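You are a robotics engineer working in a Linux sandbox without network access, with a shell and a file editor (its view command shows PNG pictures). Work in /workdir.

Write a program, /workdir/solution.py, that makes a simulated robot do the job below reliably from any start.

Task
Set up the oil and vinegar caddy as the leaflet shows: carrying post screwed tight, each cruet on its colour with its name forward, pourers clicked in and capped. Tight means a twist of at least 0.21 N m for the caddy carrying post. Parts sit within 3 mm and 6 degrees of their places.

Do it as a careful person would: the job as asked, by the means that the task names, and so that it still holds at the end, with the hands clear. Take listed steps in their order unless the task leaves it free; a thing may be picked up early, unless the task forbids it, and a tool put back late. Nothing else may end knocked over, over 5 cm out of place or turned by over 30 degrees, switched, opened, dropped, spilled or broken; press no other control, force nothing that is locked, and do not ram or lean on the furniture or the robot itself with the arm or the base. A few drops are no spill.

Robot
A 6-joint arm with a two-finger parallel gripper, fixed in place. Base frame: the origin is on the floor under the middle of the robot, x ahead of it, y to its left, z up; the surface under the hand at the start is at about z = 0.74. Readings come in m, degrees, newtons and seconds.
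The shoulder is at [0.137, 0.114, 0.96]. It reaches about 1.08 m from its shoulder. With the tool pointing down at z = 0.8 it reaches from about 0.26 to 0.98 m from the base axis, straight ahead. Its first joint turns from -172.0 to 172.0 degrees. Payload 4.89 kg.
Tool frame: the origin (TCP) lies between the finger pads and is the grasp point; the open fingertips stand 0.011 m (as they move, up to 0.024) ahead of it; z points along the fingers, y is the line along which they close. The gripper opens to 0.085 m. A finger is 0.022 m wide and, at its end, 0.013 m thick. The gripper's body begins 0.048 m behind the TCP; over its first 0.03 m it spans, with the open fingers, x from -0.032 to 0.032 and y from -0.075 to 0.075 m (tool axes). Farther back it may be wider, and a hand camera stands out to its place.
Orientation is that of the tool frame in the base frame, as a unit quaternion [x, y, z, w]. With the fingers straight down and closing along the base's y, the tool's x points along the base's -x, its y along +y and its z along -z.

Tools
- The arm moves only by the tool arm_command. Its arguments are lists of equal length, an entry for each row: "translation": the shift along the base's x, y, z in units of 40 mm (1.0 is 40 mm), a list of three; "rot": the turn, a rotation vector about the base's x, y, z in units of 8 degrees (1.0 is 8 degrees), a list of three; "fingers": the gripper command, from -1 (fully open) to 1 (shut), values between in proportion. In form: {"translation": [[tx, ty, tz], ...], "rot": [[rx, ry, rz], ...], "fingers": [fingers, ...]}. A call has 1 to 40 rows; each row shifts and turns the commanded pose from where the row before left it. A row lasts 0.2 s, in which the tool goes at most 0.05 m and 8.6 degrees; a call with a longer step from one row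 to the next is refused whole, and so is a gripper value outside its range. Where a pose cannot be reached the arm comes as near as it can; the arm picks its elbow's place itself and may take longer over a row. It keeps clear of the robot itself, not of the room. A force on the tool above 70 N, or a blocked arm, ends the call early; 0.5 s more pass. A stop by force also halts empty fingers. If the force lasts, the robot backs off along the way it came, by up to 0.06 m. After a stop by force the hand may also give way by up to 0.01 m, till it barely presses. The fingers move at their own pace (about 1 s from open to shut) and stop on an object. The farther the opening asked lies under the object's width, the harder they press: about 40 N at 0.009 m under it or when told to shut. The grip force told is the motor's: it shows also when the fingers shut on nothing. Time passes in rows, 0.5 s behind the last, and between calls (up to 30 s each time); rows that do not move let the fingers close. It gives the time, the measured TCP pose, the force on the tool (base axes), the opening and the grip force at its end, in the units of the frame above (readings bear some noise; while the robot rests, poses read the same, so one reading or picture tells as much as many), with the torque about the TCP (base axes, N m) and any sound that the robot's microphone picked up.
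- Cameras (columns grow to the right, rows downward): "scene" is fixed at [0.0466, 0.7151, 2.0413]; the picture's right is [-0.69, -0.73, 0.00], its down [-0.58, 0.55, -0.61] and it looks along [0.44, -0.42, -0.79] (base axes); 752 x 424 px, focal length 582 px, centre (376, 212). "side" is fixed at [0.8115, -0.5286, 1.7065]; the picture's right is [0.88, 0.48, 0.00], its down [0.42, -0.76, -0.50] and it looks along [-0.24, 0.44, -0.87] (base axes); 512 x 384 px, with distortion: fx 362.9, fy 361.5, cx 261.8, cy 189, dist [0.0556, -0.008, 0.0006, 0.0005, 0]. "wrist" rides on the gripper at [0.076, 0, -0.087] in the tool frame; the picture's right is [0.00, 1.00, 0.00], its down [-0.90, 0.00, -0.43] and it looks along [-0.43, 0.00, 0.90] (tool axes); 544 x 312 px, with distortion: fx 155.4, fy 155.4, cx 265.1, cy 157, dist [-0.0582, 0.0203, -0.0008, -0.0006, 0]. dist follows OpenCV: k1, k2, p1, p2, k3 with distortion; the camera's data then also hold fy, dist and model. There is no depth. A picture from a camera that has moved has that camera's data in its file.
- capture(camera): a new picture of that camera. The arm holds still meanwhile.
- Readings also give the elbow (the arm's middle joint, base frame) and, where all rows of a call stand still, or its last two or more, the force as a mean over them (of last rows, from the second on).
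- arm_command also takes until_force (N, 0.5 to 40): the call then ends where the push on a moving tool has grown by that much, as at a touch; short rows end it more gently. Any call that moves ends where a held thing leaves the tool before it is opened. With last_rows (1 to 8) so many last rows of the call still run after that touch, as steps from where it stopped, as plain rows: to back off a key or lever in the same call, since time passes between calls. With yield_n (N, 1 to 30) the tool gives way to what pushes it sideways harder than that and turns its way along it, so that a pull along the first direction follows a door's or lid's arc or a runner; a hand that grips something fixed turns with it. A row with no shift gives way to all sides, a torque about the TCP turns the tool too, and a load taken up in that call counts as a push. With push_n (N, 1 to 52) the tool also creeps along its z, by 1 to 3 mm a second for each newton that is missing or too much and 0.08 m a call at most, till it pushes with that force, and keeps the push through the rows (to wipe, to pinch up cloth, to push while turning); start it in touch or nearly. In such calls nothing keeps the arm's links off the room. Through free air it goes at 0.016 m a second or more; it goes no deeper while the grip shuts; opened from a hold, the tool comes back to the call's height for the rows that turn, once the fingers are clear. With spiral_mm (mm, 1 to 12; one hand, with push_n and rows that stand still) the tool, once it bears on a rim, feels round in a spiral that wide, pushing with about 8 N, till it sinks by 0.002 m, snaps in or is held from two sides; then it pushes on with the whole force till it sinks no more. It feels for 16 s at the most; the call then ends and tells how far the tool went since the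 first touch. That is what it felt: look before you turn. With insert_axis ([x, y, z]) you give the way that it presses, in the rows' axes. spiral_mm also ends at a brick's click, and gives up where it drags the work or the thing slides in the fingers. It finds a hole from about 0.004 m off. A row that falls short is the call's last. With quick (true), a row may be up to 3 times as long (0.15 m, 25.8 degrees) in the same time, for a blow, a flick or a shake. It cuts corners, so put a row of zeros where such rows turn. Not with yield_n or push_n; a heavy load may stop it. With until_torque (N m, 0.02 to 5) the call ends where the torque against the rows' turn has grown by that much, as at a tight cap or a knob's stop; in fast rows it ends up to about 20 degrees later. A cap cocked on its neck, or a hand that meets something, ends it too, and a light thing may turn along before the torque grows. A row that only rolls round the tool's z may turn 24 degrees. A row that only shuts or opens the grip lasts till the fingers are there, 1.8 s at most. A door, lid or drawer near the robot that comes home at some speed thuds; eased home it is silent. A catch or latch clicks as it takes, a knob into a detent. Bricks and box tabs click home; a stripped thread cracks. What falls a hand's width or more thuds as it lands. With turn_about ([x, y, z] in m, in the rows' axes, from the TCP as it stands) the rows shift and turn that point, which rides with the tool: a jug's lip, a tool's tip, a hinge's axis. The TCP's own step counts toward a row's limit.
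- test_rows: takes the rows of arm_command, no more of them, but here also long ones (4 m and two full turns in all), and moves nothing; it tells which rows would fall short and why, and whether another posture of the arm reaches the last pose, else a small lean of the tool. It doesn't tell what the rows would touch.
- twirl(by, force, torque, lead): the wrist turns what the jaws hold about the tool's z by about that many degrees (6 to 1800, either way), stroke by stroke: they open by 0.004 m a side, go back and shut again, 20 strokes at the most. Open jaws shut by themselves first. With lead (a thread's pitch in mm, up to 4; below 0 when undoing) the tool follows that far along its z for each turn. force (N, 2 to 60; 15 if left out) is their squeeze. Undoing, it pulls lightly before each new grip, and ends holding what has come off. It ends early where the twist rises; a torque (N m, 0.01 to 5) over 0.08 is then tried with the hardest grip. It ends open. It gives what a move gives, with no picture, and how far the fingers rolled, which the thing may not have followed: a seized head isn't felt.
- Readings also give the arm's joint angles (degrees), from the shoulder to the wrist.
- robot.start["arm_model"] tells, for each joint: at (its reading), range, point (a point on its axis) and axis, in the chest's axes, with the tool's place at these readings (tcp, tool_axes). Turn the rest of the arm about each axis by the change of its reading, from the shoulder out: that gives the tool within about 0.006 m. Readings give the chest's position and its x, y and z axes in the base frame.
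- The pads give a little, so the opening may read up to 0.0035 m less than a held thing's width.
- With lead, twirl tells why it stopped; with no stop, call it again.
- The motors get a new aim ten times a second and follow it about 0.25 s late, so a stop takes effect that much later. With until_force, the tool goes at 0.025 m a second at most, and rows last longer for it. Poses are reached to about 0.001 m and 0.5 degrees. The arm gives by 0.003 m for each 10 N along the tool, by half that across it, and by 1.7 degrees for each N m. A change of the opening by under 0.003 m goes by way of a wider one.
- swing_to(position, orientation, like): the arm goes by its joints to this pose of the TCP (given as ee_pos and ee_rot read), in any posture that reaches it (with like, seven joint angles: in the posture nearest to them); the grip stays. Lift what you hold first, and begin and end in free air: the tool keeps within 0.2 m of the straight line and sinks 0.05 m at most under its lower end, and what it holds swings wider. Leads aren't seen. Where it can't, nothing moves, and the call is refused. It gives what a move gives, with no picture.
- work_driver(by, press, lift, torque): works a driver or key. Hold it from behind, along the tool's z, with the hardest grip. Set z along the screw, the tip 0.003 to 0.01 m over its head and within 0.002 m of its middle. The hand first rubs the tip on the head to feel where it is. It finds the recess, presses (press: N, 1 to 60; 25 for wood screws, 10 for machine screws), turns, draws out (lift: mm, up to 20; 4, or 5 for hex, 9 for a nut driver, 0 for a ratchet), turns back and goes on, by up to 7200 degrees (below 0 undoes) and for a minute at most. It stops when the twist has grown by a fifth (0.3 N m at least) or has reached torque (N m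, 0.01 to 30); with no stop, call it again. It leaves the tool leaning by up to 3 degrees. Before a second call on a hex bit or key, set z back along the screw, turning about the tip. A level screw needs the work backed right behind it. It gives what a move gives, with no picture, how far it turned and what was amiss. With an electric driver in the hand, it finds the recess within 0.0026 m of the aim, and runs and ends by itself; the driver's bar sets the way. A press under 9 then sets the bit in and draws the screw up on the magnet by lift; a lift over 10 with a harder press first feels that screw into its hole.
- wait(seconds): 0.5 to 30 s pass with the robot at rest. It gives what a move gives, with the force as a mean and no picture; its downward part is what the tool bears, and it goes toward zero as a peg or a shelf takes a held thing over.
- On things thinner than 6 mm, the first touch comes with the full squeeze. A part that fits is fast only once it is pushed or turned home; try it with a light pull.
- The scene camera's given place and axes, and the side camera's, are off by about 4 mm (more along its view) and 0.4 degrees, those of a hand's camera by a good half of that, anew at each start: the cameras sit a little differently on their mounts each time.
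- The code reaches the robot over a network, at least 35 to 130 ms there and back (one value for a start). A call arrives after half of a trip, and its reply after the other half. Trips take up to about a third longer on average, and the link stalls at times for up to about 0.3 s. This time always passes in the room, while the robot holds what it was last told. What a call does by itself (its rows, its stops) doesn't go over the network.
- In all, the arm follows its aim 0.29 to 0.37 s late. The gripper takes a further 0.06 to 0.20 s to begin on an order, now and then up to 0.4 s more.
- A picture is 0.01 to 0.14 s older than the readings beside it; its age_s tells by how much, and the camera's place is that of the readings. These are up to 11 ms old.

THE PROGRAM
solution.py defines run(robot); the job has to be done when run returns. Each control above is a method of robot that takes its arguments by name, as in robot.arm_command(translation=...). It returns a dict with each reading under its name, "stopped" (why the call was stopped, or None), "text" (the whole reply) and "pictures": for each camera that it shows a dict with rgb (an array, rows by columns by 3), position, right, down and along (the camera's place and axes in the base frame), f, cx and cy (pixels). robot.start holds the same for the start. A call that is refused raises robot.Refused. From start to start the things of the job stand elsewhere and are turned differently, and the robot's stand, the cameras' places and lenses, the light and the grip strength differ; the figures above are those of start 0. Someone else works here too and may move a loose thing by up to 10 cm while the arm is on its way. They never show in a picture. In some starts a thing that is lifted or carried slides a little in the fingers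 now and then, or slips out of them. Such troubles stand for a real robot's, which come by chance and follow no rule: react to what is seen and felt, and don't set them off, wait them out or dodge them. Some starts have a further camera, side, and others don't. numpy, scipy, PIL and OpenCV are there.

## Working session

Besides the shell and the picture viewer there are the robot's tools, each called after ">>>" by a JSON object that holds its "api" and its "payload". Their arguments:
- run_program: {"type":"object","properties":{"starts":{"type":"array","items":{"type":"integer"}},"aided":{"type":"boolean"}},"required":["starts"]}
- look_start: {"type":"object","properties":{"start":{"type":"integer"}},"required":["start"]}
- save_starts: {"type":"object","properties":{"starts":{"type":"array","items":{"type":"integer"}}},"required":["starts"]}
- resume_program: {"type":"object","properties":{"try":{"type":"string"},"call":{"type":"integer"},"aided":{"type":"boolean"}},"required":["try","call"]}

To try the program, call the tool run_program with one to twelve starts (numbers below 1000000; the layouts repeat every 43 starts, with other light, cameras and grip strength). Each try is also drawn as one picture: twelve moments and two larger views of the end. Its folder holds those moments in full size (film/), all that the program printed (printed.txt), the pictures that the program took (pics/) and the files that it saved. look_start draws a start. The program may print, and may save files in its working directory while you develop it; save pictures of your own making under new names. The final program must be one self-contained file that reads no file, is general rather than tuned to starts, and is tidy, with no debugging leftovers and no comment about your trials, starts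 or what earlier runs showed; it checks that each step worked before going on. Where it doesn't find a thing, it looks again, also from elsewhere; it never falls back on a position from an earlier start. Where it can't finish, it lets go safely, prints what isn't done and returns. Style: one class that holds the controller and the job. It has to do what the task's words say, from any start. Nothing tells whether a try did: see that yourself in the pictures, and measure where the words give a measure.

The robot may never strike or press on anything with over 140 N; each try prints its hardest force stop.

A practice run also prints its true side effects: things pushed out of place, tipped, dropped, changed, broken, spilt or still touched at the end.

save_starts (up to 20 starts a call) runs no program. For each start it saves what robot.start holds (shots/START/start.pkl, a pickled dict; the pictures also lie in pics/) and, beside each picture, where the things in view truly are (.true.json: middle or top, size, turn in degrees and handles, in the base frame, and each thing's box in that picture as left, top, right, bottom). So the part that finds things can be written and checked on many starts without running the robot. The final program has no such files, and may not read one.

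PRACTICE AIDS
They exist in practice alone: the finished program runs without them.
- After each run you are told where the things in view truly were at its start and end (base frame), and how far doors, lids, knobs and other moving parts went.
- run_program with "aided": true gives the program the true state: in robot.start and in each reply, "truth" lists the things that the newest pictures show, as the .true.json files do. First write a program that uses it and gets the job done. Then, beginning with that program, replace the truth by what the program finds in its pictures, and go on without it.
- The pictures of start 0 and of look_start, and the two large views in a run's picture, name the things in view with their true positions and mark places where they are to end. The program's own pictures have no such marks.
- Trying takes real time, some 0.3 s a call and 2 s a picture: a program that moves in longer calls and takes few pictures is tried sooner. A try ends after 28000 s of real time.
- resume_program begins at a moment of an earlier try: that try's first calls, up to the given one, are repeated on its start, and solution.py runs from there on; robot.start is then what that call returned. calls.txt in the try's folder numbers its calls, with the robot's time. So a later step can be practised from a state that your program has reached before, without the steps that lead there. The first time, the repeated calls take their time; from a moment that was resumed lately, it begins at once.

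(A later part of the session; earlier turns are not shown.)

>>> {"api": "run_program", "payload": {"starts": [68,69,70,71,72,74,43,64], "aided": true}}

```text
start 68: the program ran to its end; ended at 2005 s after 817 calls; force stops 0; side effects: none; picture: runs/034_start68/film.png
truly, at the start (base frame, m): cruet caddy base middle [0.629, 0.138, 0.776], turned 85.0 degrees; black caddy pillar middle [0.535, 0.076, 0.76], turned 136.0 degrees; black caddy pillar middle [0.692, -0.383, 0.76], turned 51.0 degrees; caddy guard rail middle [0.751, 0.156, 0.757], turned -86.0 degrees; green cruet middle [0.86, 0.566, 0.801], turned -49.0 degrees; white dust cap middle [0.831, -0.089, 0.754], turned 5.0 degrees; yellow cruet middle [0.581, 0.431, 0.801], turned -123.0 degrees; white dust cap middle [0.898, -0.117, 0.754], turned -10.0 degrees; blue cruet middle [0.722, 0.604, 0.801], turned 166.0 degrees; white dust cap middle [0.798, -0.159, 0.754], turned -15.0 degrees; red cruet middle [0.51, 0.35, 0.801], turned -154.0 degrees; white dust cap middle [0.662, -0.086, 0.754], turned 115.0 degrees; caddy carrying post middle [0.797, -0.347, 0.804], turned 176.0 degrees; steel pourer middle [0.522, 0.125, 0.764], turned -159.0 degrees; steel pourer middle [0.786, -0.226, 0.764], turned 164.0 degrees; steel pourer middle [0.64, -0.142, 0.768], turned -75.0 degrees
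truly, at the end (base frame, m): cruet caddy base middle [0.629, 0.136, 0.776], turned 85.0 degrees; black caddy pillar middle [0.645, 0.304, 0.782], turned 163.0 degrees; black caddy pillar middle [0.613, -0.031, 0.782], turned 75.0 degrees; caddy guard rail middle [0.629, 0.137, 0.798], turned 85.0 degrees; green cruet middle [0.616, 0.011, 0.823], turned 84.0 degrees; white dust cap middle [0.634, 0.196, 0.91], turned 9.0 degrees; yellow cruet middle [0.623, 0.078, 0.823], turned 86.0 degrees; white dust cap middle [0.623, 0.078, 0.91], turned 4.0 degrees; blue cruet middle [0.634, 0.196, 0.823], turned 84.0 degrees; white dust cap middle [0.616, 0.011, 0.91], turned -21.0 degrees; red cruet middle [0.641, 0.262, 0.823], turned 85.0 degrees; white dust cap middle [0.64, 0.262, 0.91], turned 49.0 degrees; caddy carrying post middle [0.629, 0.136, 0.866], turned -120.0 degrees; steel pourer middle [0.623, 0.078, 0.894], turned -155.0 degrees; steel pourer middle [0.634, 0.196, 0.894], turned -161.0 degrees; steel pourer middle [0.641, 0.262, 0.894], turned -30.0 degrees
the right pillar: the pillar doesn't go in.
The caddy is set up.

start 69: the program ran to its end; ended at 1620 s after 665 calls; force stops 0; side effects: none; picture: runs/034_start69/film.png
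truly, at the start (base frame, m): cruet caddy base middle [0.546, 0.14, 0.776], turned -90.0 degrees; black caddy pillar middle [0.459, 0.058, 0.76], turned 107.0 degrees; black caddy pillar middle [0.696, -0.37, 0.76], turned -82.0 degrees; caddy guard rail middle [0.686, 0.14, 0.757], turned -90.0 degrees; green cruet middle [0.602, 0.379, 0.801], turned -114.0 degrees; white dust cap middle [0.619, 0.105, 0.754], turned 70.0 degrees; yellow cruet middle [0.549, 0.486, 0.801], turned -91.0 degrees; white dust cap middle [0.472, -0.12, 0.754], turned 45.0 degrees; blue cruet middle [0.631, 0.476, 0.801], turned -87.0 degrees; white dust cap middle [0.542, -0.171, 0.754], turned 111.0 degrees; red cruet middle [0.722, 0.449, 0.801], turned -45.0 degrees; white dust cap middle [0.741, -0.231, 0.754], turned -145.0 degrees; caddy carrying post middle [0.619, 0.087, 0.772], turned -91.0 degrees; steel pourer middle [0.902, -0.191, 0.764], turned -51.0 degrees; steel pourer middle [0.528, -0.112, 0.764], turned -87.0 degrees; steel pourer middle [0.496, -0.218, 0.764], turned -8.0 degrees
truly, at the end (base frame, m): cruet caddy base middle [0.545, 0.14, 0.776], turned -90.0 degrees; black caddy pillar middle [0.545, -0.028, 0.782], turned 97.0 degrees; black caddy pillar middle [0.545, 0.308, 0.782], turned -22.0 degrees; caddy guard rail middle [0.545, 0.14, 0.798], turned -90.0 degrees; green cruet middle [0.546, 0.266, 0.823], turned -90.0 degrees; white dust cap middle [0.544, 0.014, 0.91], turned -91.0 degrees; yellow cruet middle [0.546, 0.2, 0.823], turned -90.0 degrees; white dust cap middle [0.546, 0.2, 0.91], turned 86.0 degrees; blue cruet middle [0.545, 0.081, 0.823], turned -91.0 degrees; white dust cap middle [0.544, 0.081, 0.91], turned 111.0 degrees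; red cruet middle [0.544, 0.013, 0.823], turned -90.0 degrees; white dust cap middle [0.546, 0.266, 0.91], turned -124.0 degrees; caddy carrying post middle [0.545, 0.14, 0.866], turned 168.0 degrees; steel pourer middle [0.546, 0.2, 0.894], turned -10.0 degrees; steel pourer middle [0.544, 0.013, 0.894], turned -67.0 degrees; steel pourer middle [0.546, 0.266, 0.894], turned 31.0 degrees
The caddy is set up.

start 70: the program ran to its end; ended at 1746 s after 728 calls; force stops 0; side effects: none; picture: runs/034_start70/film.png
truly, at the start (base frame, m): cruet caddy base middle [0.558, 0.2, 0.776], turned 95.0 degrees; black caddy pillar middle [0.578, -0.073, 0.76], turned 101.0 degrees; black caddy pillar middle [0.545, -0.029, 0.76], turned -29.0 degrees; caddy guard rail middle [0.71, 0.111, 0.757], turned -92.0 degrees; green cruet middle [0.692, 0.376, 0.801], turned 75.0 degrees; white dust cap middle [0.661, -0.364, 0.754], turned 147.0 degrees; yellow cruet middle [0.63, 0.481, 0.801], turned -33.0 degrees; white dust cap middle [0.814, -0.296, 0.754], turned 178.0 degrees; blue cruet middle [0.63, 0.624, 0.801], turned -65.0 degrees; white dust cap middle [0.788, 0.006, 0.754], turned 134.0 degrees; red cruet middle [0.532, 0.435, 0.801], turned -49.0 degrees; white dust cap middle [0.788, -0.243, 0.754], turned -102.0 degrees; caddy carrying post middle [0.562, -0.29, 0.804], turned -86.0 degrees; steel pourer middle [0.879, -0.229, 0.764], turned -26.0 degrees; steel pourer middle [0.572, -0.346, 0.764], turned -84.0 degrees; steel pourer middle [0.515, -0.118, 0.764], turned 87.0 degrees
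truly, at the end (base frame, m): cruet caddy base middle [0.558, 0.199, 0.776], turned 95.0 degrees; black caddy pillar middle [0.571, 0.032, 0.782], turned 96.0 degrees; black caddy pillar middle [0.544, 0.366, 0.782], turned -14.0 degrees; caddy guard rail middle [0.557, 0.199, 0.798], turned 94.0 degrees; green cruet middle [0.567, 0.073, 0.823], turned 96.0 degrees; white dust cap middle [0.552, 0.259, 0.91], turned 174.0 degrees; yellow cruet middle [0.562, 0.139, 0.823], turned 93.0 degrees; white dust cap middle [0.567, 0.073, 0.91], turned 170.0 degrees; blue cruet middle [0.552, 0.259, 0.823], turned 94.0 degrees; white dust cap middle [0.547, 0.326, 0.91], turned 160.0 degrees; red cruet middle [0.547, 0.326, 0.823], turned 96.0 degrees; white dust cap middle [0.562, 0.138, 0.91], turned -71.0 degrees; caddy carrying post middle [0.558, 0.199, 0.866], turned -111.0 degrees; steel pourer middle [0.552, 0.259, 0.894], turned -1.0 degrees; steel pourer middle [0.562, 0.139, 0.894], turned -38.0 degrees; steel pourer middle [0.567, 0.073, 0.894], turned 112.0 degrees
the blue cap: the cap doesn't go in.
The caddy is set up.

start 71: the program ran to its end; ended at 2020 s after 857 calls; force stops 0; side effects: none; picture: runs/034_start71/film.png
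truly, at the start (base frame, m): cruet caddy base middle [0.569, 0.09, 0.776], turned 90.0 degrees; black caddy pillar middle [0.482, -0.118, 0.76], turned -37.0 degrees; black caddy pillar middle [0.841, -0.24, 0.76], turned 142.0 degrees; caddy guard rail middle [0.689, 0.087, 0.757], turned -89.0 degrees; green cruet middle [0.721, 0.343, 0.801], turned 44.0 degrees; white dust cap middle [0.749, -0.301, 0.754], turned -3.0 degrees; yellow cruet middle [0.471, 0.171, 0.801], turned -109.0 degrees; white dust cap middle [0.752, 0.044, 0.754], turned -122.0 degrees; blue cruet middle [0.774, 0.445, 0.801], turned 146.0 degrees; white dust cap middle [0.752, -0.034, 0.754], turned -17.0 degrees; red cruet middle [0.507, 0.455, 0.801], turned -156.0 degrees; white dust cap middle [0.467, -0.263, 0.754], turned -173.0 degrees; caddy carrying post middle [0.71, -0.258, 0.804], turned 27.0 degrees; steel pourer middle [0.487, -0.396, 0.764], turned 17.0 degrees; steel pourer middle [0.47, -0.225, 0.764], turned 83.0 degrees; steel pourer middle [0.645, -0.128, 0.764], turned 64.0 degrees
truly, at the end (base frame, m): cruet caddy base middle [0.569, 0.089, 0.776], turned 90.0 degrees; black caddy pillar middle [0.567, -0.079, 0.782], turned -30.0 degrees; black caddy pillar middle [0.57, 0.257, 0.782], turned 162.0 degrees; caddy guard rail middle [0.568, 0.089, 0.798], turned 89.0 degrees; green cruet middle [0.567, -0.037, 0.823], turned 90.0 degrees; white dust cap middle [0.567, -0.038, 0.91], turned 12.0 degrees; yellow cruet middle [0.569, 0.03, 0.823], turned 89.0 degrees; white dust cap middle [0.571, 0.217, 0.91], turned -111.0 degrees; blue cruet middle [0.569, 0.15, 0.823], turned 89.0 degrees; white dust cap middle [0.569, 0.029, 0.91], turned 4.0 degrees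; red cruet middle [0.571, 0.217, 0.823], turned 90.0 degrees; white dust cap middle [0.569, 0.15, 0.91], turned -166.0 degrees; caddy carrying post middle [0.569, 0.089, 0.866], turned 5.0 degrees; steel pourer middle [0.567, -0.037, 0.894], turned 7.0 degrees; steel pourer middle [0.569, 0.15, 0.894], turned -173.0 degrees; steel pourer middle [0.571, 0.217, 0.894], turned -17.0 degrees
the rail: the rail slipped out of the fingers.
the blue pourer: the pourer slipped out of the fingers.
The caddy is set up.

start 72: the program ran to its end; ended at 2127 s after 855 calls; force stops 0; side effects: none; picture: runs/034_start72/film.png
truly, at the start (base frame, m): cruet caddy base middle [0.604, 0.034, 0.776], turned -83.0 degrees; black caddy pillar middle [0.502, -0.006, 0.76], turned -30.0 degrees; black caddy pillar middle [0.579, -0.256, 0.76], turned 12.0 degrees; caddy guard rail middle [0.747, -0.009, 0.757], turned -93.0 degrees; green cruet middle [0.818, 0.282, 0.801], turned 117.0 degrees; white dust cap middle [0.827, -0.453, 0.754], turned 168.0 degrees; yellow cruet middle [0.767, 0.464, 0.801], turned -118.0 degrees; white dust cap middle [0.624, -0.24, 0.754], turned 52.0 degrees; blue cruet middle [0.635, 0.273, 0.801], turned 171.0 degrees; white dust cap middle [0.563, -0.192, 0.754], turned -74.0 degrees; red cruet middle [0.542, 0.337, 0.801], turned -83.0 degrees; white dust cap middle [0.594, -0.331, 0.754], turned 142.0 degrees; caddy carrying post middle [0.653, 0.091, 0.753], turned -178.0 degrees; steel pourer middle [0.613, -0.281, 0.752], turned 81.0 degrees; steel pourer middle [0.79, -0.509, 0.764], turned -87.0 degrees; steel pourer middle [0.522, -0.447, 0.764], turned -65.0 degrees
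truly, at the end (base frame, m): cruet caddy base middle [0.604, 0.034, 0.776], turned -83.0 degrees; black caddy pillar middle [0.583, 0.2, 0.782], turned -13.0 degrees; black caddy pillar middle [0.625, -0.133, 0.782], turned 20.0 degrees; caddy guard rail middle [0.604, 0.034, 0.798], turned -83.0 degrees; green cruet middle [0.588, 0.158, 0.823], turned -83.0 degrees; white dust cap middle [0.589, 0.158, 0.91], turned 173.0 degrees; yellow cruet middle [0.596, 0.093, 0.823], turned -83.0 degrees; white dust cap middle [0.611, -0.027, 0.91], turned 57.0 degrees; blue cruet middle [0.612, -0.027, 0.823], turned -82.0 degrees; white dust cap middle [0.621, -0.092, 0.91], turned -98.0 degrees; red cruet middle [0.621, -0.093, 0.823], turned -82.0 degrees; white dust cap middle [0.596, 0.093, 0.91], turned 153.0 degrees; caddy carrying post middle [0.604, 0.034, 0.866], turned -44.0 degrees; steel pourer middle [0.621, -0.093, 0.894], turned 41.0 degrees; steel pourer middle [0.588, 0.158, 0.894], turned -79.0 degrees; steel pourer middle [0.612, -0.027, 0.894], turned -18.0 degrees
the blue cruet: the cruet doesn't go in.
the green cap: the cap isn't where it was.
The caddy is set up.

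start 74: the program ran to its end; ended at 1930 s after 821 calls; force stops 0; side effects: none; picture: runs/034_start74/film.png
truly, at the start (base frame, m): cruet caddy base middle [0.707, 0.181, 0.776], turned 87.0 degrees; black caddy pillar middle [0.876, -0.134, 0.76], turned -100.0 degrees; black caddy pillar middle [0.713, -0.087, 0.76], turned -46.0 degrees; caddy guard rail middle [0.836, 0.09, 0.757], turned -90.0 degrees; green cruet middle [0.862, 0.362, 0.801], turned 47.0 degrees; white dust cap middle [0.972, -0.395, 0.754], turned 105.0 degrees; yellow cruet middle [0.659, 0.55, 0.801], turned 170.0 degrees; white dust cap middle [0.653, -0.222, 0.754], turned -116.0 degrees; blue cruet middle [0.786, 0.485, 0.801], turned 64.0 degrees; white dust cap middle [0.861, -0.267, 0.754], turned 173.0 degrees; red cruet middle [0.699, 0.425, 0.801], turned -45.0 degrees; white dust cap middle [1.049, -0.189, 0.754], turned 141.0 degrees; caddy carrying post middle [0.799, -0.116, 0.804], turned -60.0 degrees; steel pourer middle [0.903, -0.061, 0.764], turned 82.0 degrees; steel pourer middle [0.61, -0.261, 0.764], turned 16.0 degrees; steel pourer middle [0.688, -0.401, 0.764], turned 95.0 degrees
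truly, at the end (base frame, m): cruet caddy base middle [0.706, 0.178, 0.776], turned 87.0 degrees; black caddy pillar middle [0.715, 0.346, 0.782], turned -73.0 degrees; black caddy pillar middle [0.697, 0.01, 0.782], turned -48.0 degrees; caddy guard rail middle [0.705, 0.178, 0.798], turned 87.0 degrees; green cruet middle [0.699, 0.052, 0.823], turned 88.0 degrees; white dust cap middle [0.707, 0.239, 0.91], turned -168.0 degrees; yellow cruet middle [0.702, 0.119, 0.823], turned 86.0 degrees; white dust cap middle [0.699, 0.052, 0.91], turned -90.0 degrees; blue cruet middle [0.708, 0.239, 0.823], turned 86.0 degrees; white dust cap middle [0.702, 0.118, 0.91], turned 178.0 degrees; red cruet middle [0.713, 0.304, 0.823], turned 89.0 degrees; white dust cap middle [0.713, 0.304, 0.91], turned 128.0 degrees; caddy carrying post middle [0.706, 0.178, 0.866], turned -96.0 degrees; steel pourer middle [0.708, 0.239, 0.894], turned 118.0 degrees; steel pourer middle [0.713, 0.304, 0.894], turned 34.0 degrees; steel pourer middle [0.699, 0.052, 0.894], turned 103.0 degrees
the red cruet: the cruet slipped out of the fingers.
The caddy is set up.

start 43: the program ran to its end; ended at 1723 s after 719 calls; force stops 0; side effects: none; picture: runs/034_start43/film.png
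truly, at the start (base frame, m): cruet caddy base middle [0.544, 0.123, 0.776], turned 89.0 degrees; black caddy pillar middle [0.587, -0.096, 0.76], turned -129.0 degrees; black caddy pillar middle [0.818, -0.177, 0.76], turned -151.0 degrees; caddy guard rail middle [0.734, 0.207, 0.757], turned -91.0 degrees; green cruet middle [0.728, 0.55, 0.801], turned -105.0 degrees; white dust cap middle [0.528, -0.128, 0.754], turned -2.0 degrees; yellow cruet middle [0.545, 0.455, 0.801], turned 4.0 degrees; white dust cap middle [0.909, -0.321, 0.754], turned -85.0 degrees; blue cruet middle [0.647, 0.506, 0.801], turned 22.0 degrees; white dust cap middle [0.511, -0.249, 0.754], turned -173.0 degrees; red cruet middle [0.658, 0.349, 0.801], turned -5.0 degrees; white dust cap middle [0.689, -0.022, 0.754], turned 61.0 degrees; caddy carrying post middle [0.774, -0.234, 0.804], turned 161.0 degrees; steel pourer middle [0.569, -0.347, 0.764], turned -150.0 degrees; steel pourer middle [0.882, -0.233, 0.764], turned 109.0 degrees; steel pourer middle [0.65, -0.342, 0.764], turned -171.0 degrees
truly, at the end (base frame, m): cruet caddy base middle [0.544, 0.126, 0.776], turned 89.0 degrees; black caddy pillar middle [0.542, -0.042, 0.782], turned -119.0 degrees; black caddy pillar middle [0.546, 0.294, 0.782], turned -62.0 degrees; caddy guard rail middle [0.544, 0.126, 0.798], turned 89.0 degrees; green cruet middle [0.544, -0.001, 0.823], turned 90.0 degrees; white dust cap middle [0.547, 0.253, 0.91], turned 47.0 degrees; yellow cruet middle [0.544, 0.065, 0.823], turned 89.0 degrees; white dust cap middle [0.545, 0.186, 0.91], turned -77.0 degrees; blue cruet middle [0.545, 0.186, 0.823], turned 88.0 degrees; white dust cap middle [0.544, -0.001, 0.91], turned 175.0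 degrees; red cruet middle [0.547, 0.253, 0.823], turned 89.0 degrees; white dust cap middle [0.543, 0.065, 0.91], turned 60.0 degrees; caddy carrying post middle [0.544, 0.126, 0.866], turned 134.0 degrees; steel pourer middle [0.544, -0.001, 0.894], turned -130.0 degrees; steel pourer middle [0.545, 0.186, 0.894], turned 148.0 degrees; steel pourer middle [0.547, 0.253, 0.894], turned -110.0 degrees
The caddy is set up.

start 64: the program ran to its end; ended at 1571 s after 651 calls; force stops 0; side effects: none; picture: runs/034_start64/film.png
truly, at the start (base frame, m): cruet caddy base middle [0.593, 0.071, 0.776], turned -90.0 degrees; black caddy pillar middle [0.639, -0.492, 0.76], turned 176.0 degrees; black caddy pillar middle [0.592, -0.308, 0.76], turned 161.0 degrees; caddy guard rail middle [0.736, 0.079, 0.757], turned -90.0 degrees; green cruet middle [0.788, 0.314, 0.801], turned 40.0 degrees; white dust cap middle [0.782, -0.241, 0.754], turned 162.0 degrees; yellow cruet middle [0.498, 0.118, 0.801], turned -82.0 degrees; white dust cap middle [0.802, 0.061, 0.754], turned -168.0 degrees; blue cruet middle [0.676, 0.327, 0.801], turned -32.0 degrees; white dust cap middle [0.59, -0.185, 0.754], turned 135.0 degrees; red cruet middle [0.627, 0.524, 0.801], turned 80.0 degrees; white dust cap middle [0.555, -0.246, 0.754], turned 55.0 degrees; caddy carrying post middle [0.497, -0.292, 0.804], turned -12.0 degrees; steel pourer middle [0.827, -0.264, 0.764], turned 96.0 degrees; steel pourer middle [0.655, -0.153, 0.764], turned 119.0 degrees; steel pourer middle [0.739, -0.472, 0.764], turned -101.0 degrees
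truly, at the end (base frame, m): cruet caddy base middle [0.594, 0.072, 0.776], turned -90.0 degrees; black caddy pillar middle [0.593, 0.24, 0.782], turned -165.0 degrees; black caddy pillar middle [0.595, -0.096, 0.782], turned 141.0 degrees; caddy guard rail middle [0.593, 0.072, 0.798], turned -90.0 degrees; green cruet middle [0.593, 0.198, 0.823], turned -90.0 degrees; white dust cap middle [0.593, 0.198, 0.91], turned 173.0 degrees; yellow cruet middle [0.594, 0.132, 0.823], turned -90.0 degrees; white dust cap middle [0.592, 0.012, 0.91], turned -178.0 degrees; blue cruet middle [0.592, 0.012, 0.823], turned -90.0 degrees; white dust cap middle [0.594, -0.056, 0.91], turned 154.0 degrees; red cruet middle [0.594, -0.056, 0.823], turned -90.0 degrees; white dust cap middle [0.594, 0.132, 0.91], turned 51.0 degrees; caddy carrying post middle [0.594, 0.072, 0.866], turned 163.0 degrees; steel pourer middle [0.593, 0.198, 0.894], turned 108.0 degrees; steel pourer middle [0.594, -0.056, 0.894], turned 39.0 degrees; steel pourer middle [0.594, 0.132, 0.894], turned -61.0 degrees
The caddy is set up.
```

```bash
cd /workdir; grep -H END runs/03[34]*/log.txt | sed 's/runs.//; s/.log.txt:[^ ]* END//'; for r in 034_start68 034_start70 034_start72; do echo == $r; grep -B7 "doesn't go in" runs/$r/log.txt | cut -c1-220; done; rm -f runs/033*/shots.pk
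```

```text
033_start50 green [ 0.2 -0.9] -0.1 yellow [ 0.2 -0.7] -1.1 blue [ 0.3 -0.8] -0.1 red [ 0.3 -0.6] -1.1
033_start52 green [-1.  0.] 1.2 yellow [-0.8 -1.2] -2.8 blue [-0.6 -1.4] 2.2 red [-0.5 -0.6] -1.8
034_start43 green [ 0.  -1.5] 0.7 yellow [-1.  -0.7] -0.3 blue [ 0.  -0.3] -1.3 red [ 0.  -1.5] -0.3
034_start64 green [ 1.  -0.2] -0.3 yellow [0.  0.4] -0.3 blue [-0.  -2.4] -0.3 red [ 1.  -0.8] -0.3
034_start68 green [1.1 1. ] -0.5 yellow [1.4 0.4] 1.5 blue [-0.   0.7] -0.5 red [-0.7  0. ] 0.5
034_start69 green [1. 1.] 0.0 yellow [0. 1.] 0.0 blue [-1. -0.] -1.0 red [ 0. -1.] 0.0
034_start70 green [0.7 0.9] 1.4 yellow [-0.1  0.6] -1.6 blue [0.3 0.9] -0.6 red [0.5 0.5] 1.4
034_start71 green [1.  0.6] 0.5 yellow [ 1.  -0.8] -0.5 blue [1.  0.3] -0.5 red [ 1.  -1.1] 0.5
034_start72 green [ 1.7 -0.3] -0.2 yellow [ 0.2 -0.5] -0.2 blue [1.3 0.3] 0.8 red [0.9 1. ] 0.8
034_start74 green [0.8 0.2] 1.1 yellow [0.9 0.8] -0.9 blue [1.  1.3] -0.9 red [-0.8 -0.2] 2.1
== 034_start68
[108|41] pick pillar gap 12 tilt 0 w 17.5 F 20.5 inhand [ 0.5  0.  36. ]
[112|42]    held pillar@[644.8 306.  823.8] t0 L0.00 S0.00 err[-0.2  0.   9.8] t0
[114|42]      .  {'until_force': 4} [645.2 305.4 819.4] F [-0.5, -1.3, -0.3] w 0.0175 stopped in row 9: touch
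[115|42]      .  {'push_n': 10, 'insert_axis': [0, 0, -1]} [645.  305.4 807.2] F [-4.0, -4.3, 11.8] w 0.0175 
[116|42]      .  {'push_n': 10, 'insert_axis': [0, 0, -1], 'spiral_mm': 4} [645.6 302.6 806.9] F [1.5, -1.9, 1.4] w 0.0175 went: [0.0005, -0.0026, -0.0002] | sank
[117|42]      .  {'push_n': 10, 'insert_axis': [0, 0, -1], 'spiral_mm': 4} [644.3 301.5 806.8] F [-0.6, 0.3, 0.1] w 0.0175 went: [-0.0011, -0.0016, -0.0002] | sank
[118|42]      .  {'push_n': 10, 'insert_axis': [0, 0, -1]} [645.1 301.7 806.2] F [-1.5, -0.2, 9.1] w 0.0175 
[118|42] !! set_in RuntimeError("the pillar doesn't go in")  set_in
== 034_start70
[573|153] pick cap gap 12 tilt 0 w 16.3 F 23.8 inhand [ 0.6  0.  32.2]
[577|154]    held cap@[549.9 257.6 958.6] t0 L0.00 S0.00 err[ 0.9  0.6 -0.4] t0
[579|154]      .  {'until_force': 4} [550.  256.6 955.3] F [0.6, 0.7, -0.2] w 0.0163 
[580|154]      .  {'until_force': 4} [549.4 257.2 949.5] F [0.2, -0.1, 0.7] w 0.0163 stopped in row 10: touch
[581|154]      .  {'push_n': 6, 'insert_axis': [0, 0, -1]} [550.2 257.5 949.6] F [0.0, -1.0, 6.8] w 0.0163 
[582|154]      .  {'push_n': 6, 'insert_axis': [0, 0, -1], 'spiral_mm': 4} [550.4 258.8 949.6] F [0.2, -0.9, 7.9] w 0.0163 went: [0.0001, 0.0013, 0.0001]
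[583|154]      .  {'push_n': 6, 'insert_axis': [0, 0, -1], 'spiral_mm': 4} [550.8 260.1 949.7] F [0.0, -0.2, 5.6] w 0.0163 went: [0.0005, 0.0014, 0.0001]
[583|154] !! set_in RuntimeError("the cap doesn't go in")  set_in
== 034_start72
[359|96] pick cruet gap 12 tilt 0 w 25.3 F 34.8 inhand [ -0.2   0.  130. ]
[363|97]    held cruet-blue@[610.2 -26.8 889.4] t0 L0.00 S0.00 err[ 0.2  0.2 -0.6] t1 dyaw -0.6
[365|97]      .  {'until_force': 4} [612.8 -28.  935.1] F [0.2, -0.7, -1.9] w 0.0253 
[366|97]      .  {'until_force': 4} [613.2 -28.5 930. ] F [1.0, 0.0, 0.6] w 0.0253 stopped in row 8: touch
[367|97]      .  {'push_n': 8, 'insert_axis': [0, 0, -1]} [613.4 -28.5 929.8] F [-1.1, 0.9, 6.6] w 0.0253 
[368|97]      .  {'push_n': 8, 'insert_axis': [0, 0, -1], 'spiral_mm': 4} [616.3 -31.2 928.4] F [-0.1, 0.9, 7.7] w 0.0249 went: [0.003, -0.0024, -0.0015]
[369|97]      .  {'push_n': 8, 'insert_axis': [0, 0, -1], 'spiral_mm': 4} [620.3 -33.1 927.5] F [-2.8, 1.9, 6.8] w 0.0244 went: [0.0039, -0.0021, -0.0008]
[369|97] !! set_in RuntimeError("the cruet doesn't go in")  set_in
```

```bash
cd /workdir && grep -E "blue|base@" runs/034_start70/log.txt | cut -c1-200 | sed -n '6,40p'; echo; grep -h " pick " runs/03[34]*/log.txt | awk '{for(i=1;i<=NF;i++) if($i=="F") printf "%s:%s ", substr($3,1,3), $(i+1)}' | fold -w 250
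```

```text
[254|73] set_in ('cruet', 'yellow', -60) hover 0.80 [ 0.3 -0.7  0. ] click False fast True base@[557.5 199.3 775.3] t0 L0.00 S0.00 err[-0.5  0.3 -0.7] t0 dyaw -0.6
[268|80] inspect cruet-blue@[629.6 623.  800.3] t0 L0.57 S0.91 err[-0.4 -1.  -0.7] t0 dyaw 65.0
[268|80] find_name True cruet-blue@[629.6 623.  800.3] t0 L0.57 S0.91 err[-0.4 -1.  -0.7] t0 dyaw -0.1
[280|82]    held cruet-blue@[553.6 256.7 889.8] t0 L0.00 S0.00 err[-0.4 -0.3 -0.2] t0 dyaw -5.7
[292|82] set_in ('cruet', 'blue', 60) hover 0.81 [-0.7 -0.1  0. ] click False fast True base@[558.  197.7 775.3] t0 L0.00 S0.00 err[-0.  -1.3 -0.7] t0 dyaw -0.6
[296|84] check_seat off [-1.3 -1.4  0.1] cruet-blue@[551.  255.9 822.4] t0 L0.64 S0.94 err[-0.  -1.1 -0.6] t0 dyaw -6.2
[323|90] true_up (np.float64(1.1), True, np.float64(1.3)) cruet-blue@[551.6 257.2 822.3] t0 L0.57 S0.75 err[-0.4 -0.8 -0.7] t0 dyaw 0.4
[323|90] mount ('cruet', 'blue', 60) t 799.7 cpu 74
[352|95] set_in ('cruet', 'red', 127) hover 0.79 [-0.7 -0.7  0. ] click False fast True base@[557.7 198.  775.3] t0 L0.00 S0.00 err[-0.3 -1.  -0.7] t0 dyaw -0.5
[409|109] set_in ('pourer', 'green', -127) hover 0.83 [ 0.5 -0.6  0. ] click True fast False base@[557.6 199.2 775.3] t0 L0.00 S0.00 err[-0.4  0.2 -0.7] t0 dyaw -0.5
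[439|117] set_in ('pourer', 'yellow', -60) hover 0.84 [0.8 0.2 0. ] click True fast False base@[557.1 198.2 775.3] t0 L0.00 S0.00 err[-0.9 -0.8 -0.7] t0 dyaw -0.5
[469|125] set_in ('pourer', 'blue', 60) hover 0.78 [ 0.9 -0.3  0. ] click True fast False base@[556.7 198.2 775.3] t0 L0.00 S0.00 err[-1.3 -0.8 -0.7] t0 dyaw -0.5
[473|127] check_seat off [-0.5  0.3  0.9] pourer-blue@[550.5 258.2 894.2] t0 L0.65 S0.66 err[-0.5 -0.8  0.2] t0
[473|127] mount ('pourer', 'blue', 60) t 1122.2 cpu 101
[499|133] set_in ('pourer', 'red', 127) hover 0.77 [-0.  -0.2  0. ] click True fast False base@[557.7 197.7 775.3] t0 L0.00 S0.00 err[-0.3 -1.3 -0.7] t0 dyaw -0.6
[527|140] set_in ('cap', 'green', -127) hover 0.79 [-0.   0.3  0. ] click False fast True base@[557.3 198.8 775.3] t0 L0.00 S0.00 err[-0.7 -0.2 -0.7] t0 dyaw -0.5
[555|147] set_in ('cap', 'yellow', -60) hover 0.76 [0.3 0.8 0. ] click False fast True base@[556.9 197.9 775.3] t0 L0.00 S0.00 err[-1.1 -1.1 -0.7] t0 dyaw -0.5
[595|156]    seen cap-blue@[551.9 257.6 912.9] t0 L-0.26 S0.38 err[-10.1 119.6   2.9] t0
[662|182] set_in ('cap', 'blue', 60) hover 0.74 [ 0.5 -0.2  0. ] click False fast True base@[557.  198.1 775.3] t0 L0.00 S0.00 err[-1.  -0.9 -0.7] t0 dyaw -0.5
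[666|184] check_seat off [-0.1 -0.9  2.1] cap-blue@[551.7 257.1 910.9] t0 L0.86 S0.71 err[-0.3 -1.9  0.9] t0
[666|184] mount ('cap', 'blue', 60) t 1588.8 cpu 151
[690|189] set_in ('cap', 'red', 127) hover 0.74 [ 0.3 -0.2  0. ] click False fast True base@[557.3 197.9 775.3] t0 L0.00 S0.00 err[-0.7 -1.1 -0.7] t0 dyaw -0.5
[714|201] check_seat off [-0.2 -0.4  2.1] cap-blue@[552.  257.2 910.9] t0 L0.42 S0.67 err[-0.  -1.8  0.9] t0
[714|201] mount ('cap', 'blue', 60) t 1700.5 cpu 164
[718|203] true_up (np.float64(0.6), True, np.float64(1.2)) cruet-blue@[551.9 257.6 822.3] t0 L0.57 S0.77 err[-0.1 -1.4 -0.7] t0 dyaw -0.1
[718|203] last_look ('cap', 'blue', 60) t 1716.5
[727|207] END green [0.7 0.9] 1.4 yellow [-0.1  0.6] -1.6 blue [0.3 0.9] -0.6 red [0.5 0.5] 1.4

pos:38.7 pil:38.5 pil:38.4 rai:38.0 pos:38.5 pos:39.1 cru:38.8 cru:38.5 cru:38.8 cru:38.6 pou:38.8 pou:39.0 pou:38.7 pou:39.1 cap:38.6 cap:38.8 cap:38.9 cap:39.1 cru:38.7 pos:40.9 pil:40.5 pil:40.9 rai:39.8 pos:41.3 pos:40.7 cru:41.1 cru:41.2 cru:40.
9 cru:40.8 cru:40.8 cru:40.6 cru:40.4 pou:40.6 pou:40.9 pou:40.2 pou:40.8 cap:39.7 cap:40.9 cap:40.4 cap:40.6 pil:24.7 pil:25.2 rai:24.4 pos:25.0 cru:24.8 cru:25.0 cru:24.5 cru:24.5 cru:24.9 cru:25.0 cru:24.9 pou:24.6 pou:24.5 pou:25.1 pou:24.7 cap:2
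4.1 cap:24.6 cap:24.9 cap:24.6 cru:24.9 cru:24.8 pil:43.9 pil:43.4 rai:42.5 pos:44.2 cru:44.1 cru:44.2 cru:44.0 cru:43.3 pou:43.8 pou:43.4 pou:43.8 pou:43.6 cap:43.6 cap:43.1 cap:43.4 cap:43.6 cru:43.7 cru:43.5 pil:20.7 pil:20.5 pil:20.9 rai:20.6 pos
:20.5 cru:20.6 cru:20.4 cru:20.8 cru:20.7 cru:20.9 cru:21.2 cru:20.3 cru:20.7 cru:20.5 pou:21.2 pou:20.7 pou:20.8 pou:20.4 cap:20.9 cap:19.9 cap:21.0 cap:20.3 pos:29.9 pil:29.7 pil:30.0 rai:29.6 pos:30.0 pos:29.8 cru:29.7 cru:29.5 cru:29.5 cru:30.3 p
ou:29.9 pou:29.7 pou:30.1 pou:30.0 cap:29.9 cap:30.4 cap:29.6 cap:29.7 cru:30.0 pil:23.3 pil:23.5 rai:24.1 pos:24.2 cru:23.9 cru:23.7 cru:24.2 cru:24.0 cru:23.0 cru:23.8 pou:24.3 pou:23.4 pou:24.0 pou:23.8 cap:23.5 cap:24.4 cap:23.8 cap:23.3 cap:23.5
 pil:34.5 pil:34.5 rai:34.3 rai:34.4 pos:34.6 cru:34.7 cru:35.0 cru:34.8 cru:35.1 cru:35.4 cru:34.7 pou:35.1 pou:35.4 pou:34.9 pou:35.0 pou:34.9 pou:34.9 cap:34.6 cap:34.4 cap:34.5 cap:35.0 cru:34.9 cru:35.0 pil:34.5 pil:34.7 rai:34.1 pos:35.0 pos:34
.5 pos:35.5 cru:34.8 cru:34.5 cru:34.9 cru:34.8 cru:34.9 cru:35.0 cru:35.2 pou:34.8 pou:35.0 pou:34.7 pou:34.3 cap:34.9 cap:34.9 cap:35.1 cap:34.8 pil:30.1 pil:30.9 rai:30.8 pos:31.1 cru:31.2 cru:31.2 cru:30.2 cru:30.7 cru:30.8 cru:31.4 cru:31.1 cru:
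30.1 cru:31.3 pou:31.2 pou:30.6 pou:30.5 pou:30.7 cap:30.5 cap:30.4 cap:31.2 cap:30.4 cru:30.5 cru:30.8 
```

```bash
cd /workdir && sed -n '/mount (.cruet., .yellow/,/mount (.cruet., .blue/p' runs/034_start72/log.txt | cut -c1-210; grep -E "check_seat.*rail|get_bear" runs/034_start72/log.txt | cut -c1-200
```

```text
[343|92] mount ('cruet', 'yellow', -60) t 912.1 cpu 137
[351|95] inspect cruet-blue@[635.3 272.6 800.5] t0 L0.80 S0.94 err[ 0.3 -0.4 -0.5] t0 dyaw -171.0
[351|95] find_name True cruet-blue@[635.3 272.6 800.5] t0 L0.80 S0.94 err[ 0.3 -0.4 -0.5] t0 dyaw -0.8
[359|96] pick cruet gap 12 tilt 0 w 25.3 F 34.8 inhand [ -0.2   0.  130. ]
[363|97]    held cruet-blue@[610.2 -26.8 889.4] t0 L0.00 S0.00 err[ 0.2  0.2 -0.6] t1 dyaw -0.6
[365|97]      .  {'until_force': 4} [612.8 -28.  935.1] F [0.2, -0.7, -1.9] w 0.0253 
[366|97]      .  {'until_force': 4} [613.2 -28.5 930. ] F [1.0, 0.0, 0.6] w 0.0253 stopped in row 8: touch
[367|97]      .  {'push_n': 8, 'insert_axis': [0, 0, -1]} [613.4 -28.5 929.8] F [-1.1, 0.9, 6.6] w 0.0253 
[368|97]      .  {'push_n': 8, 'insert_axis': [0, 0, -1], 'spiral_mm': 4} [616.3 -31.2 928.4] F [-0.1, 0.9, 7.7] w 0.0249 went: [0.003, -0.0024, -0.0015]
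[369|97]      .  {'push_n': 8, 'insert_axis': [0, 0, -1], 'spiral_mm': 4} [620.3 -33.1 927.5] F [-2.8, 1.9, 6.8] w 0.0244 went: [0.0039, -0.0021, -0.0008]
[369|97] !! set_in RuntimeError("the cruet doesn't go in")  set_in
[374|97]      .  {'until_force': 2} [636.4 272.1 867. ] F [-0.1, -0.4, 0.9] w 0.0241 stopped in row 27: touch
[377|97] put_down cruet [635.4 272.7 739.5]
[381|99]    seen cruet-blue@[608.2 -26.2 821.3] t0 L0.16 S0.25 err[ -27.8 -299.2   20.3] t0 dyaw 93.3
[381|99] !! check_seat RuntimeError("the cruet doesn't sit in its place")  check_seat
[424|120] survey 10 loose, fixtures ['wall', 'leaflet', 'holder'] cpu 164
    pourer@[ 811.  -354.7  763.5] t0 L0.87 S0.73 err[ 21.  154.3  -0.5] t0
    pourer@[ 613.5 -281.6  752. ] t90 L0.75 S0.65 err[ 0.5 -0.6  0. ] t90
[431|123] inspect cruet-blue@[635.8 271.8 800.5] t0 L0.75 S0.95 err[-0.2 -1.2 -0.5] t0 dyaw 176.0
[431|123] find_name True cruet-blue@[635.8 271.8 800.5] t0 L0.75 S0.95 err[-0.2 -1.2 -0.5] t0 dyaw -0.0
[439|124] pick cruet gap 12 tilt 0 w 24.2 F 34.9 inhand [  0.    0.  128.5]
[443|125]    held cruet-blue@[612.  -27.3 886.6] t0 L0.00 S0.00 err[ 0.  -0.3 -0.4] t0 dyaw -0.6
[445|125]      .  {'until_force': 4} [612.7 -27.7 935.6] F [-0.3, -0.5, -1.2] w 0.0242 
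[446|125]      .  {'until_force': 4} [612.8 -26.5 894.6] F [0.6, -0.3, -1.0] w 0.0242 
[447|125]      .  {'until_force': 4} [612.5 -27.9 890.1] F [-0.6, 0.0, 0.8] w 0.0242 stopped in row 10: touch
[452|125]      .  {'until_force': 3} [611.4 -27.3 890.3] F [0.2, 0.1, 0.1] w 0.0242 stopped in row 6: touch
[452|125] reseat [-0.9  0.2  0.3]
[455|125] set_in ('cruet', 'blue', 60) hover 0.72 [-0.8  1.1  0. ] click False fast True base@[604.5  32.3 775.5] t0 L0.00 S0.00 err[ 0.5 -1.7 -0.5] t0 dyaw 0.4
[460|127] check_seat off [-0.4 -1.6  0.7] cruet-blue@[611.6 -28.2 823.2] t0 L0.70 S0.96 err[-0.4 -1.2  0.2] t0 dyaw -0.5
[464|129] true_up (np.float64(-0.1), True, np.float64(1.4)) cruet-blue@[611.7 -27.8 822.5] t0 L0.75 S0.68 err[-0.3 -0.8 -0.5] t0 dyaw -0.6
[464|129] mount ('cruet', 'blue', 60) t 1240.0 cpu 172
[19|9] get_bearings eye [0.3 1.9 0.8] [-2.   1.6 -0.3] floor 0.7395 wood [ 20.5  31.  483.6] ['wall', 'leaflet', 'holder']
[154|51] check_seat off [0.6 0.  0.9] rail@[605.1  33.6 797.9] t0 L0.45 S0.77 err[ 0.1 -0.4 -0.1] t0 dyaw -0.0
```

```bash
cd /workdir && rm -f runs/034*/shots.pk; cp -r src src_034
```

```text
(no output)
```

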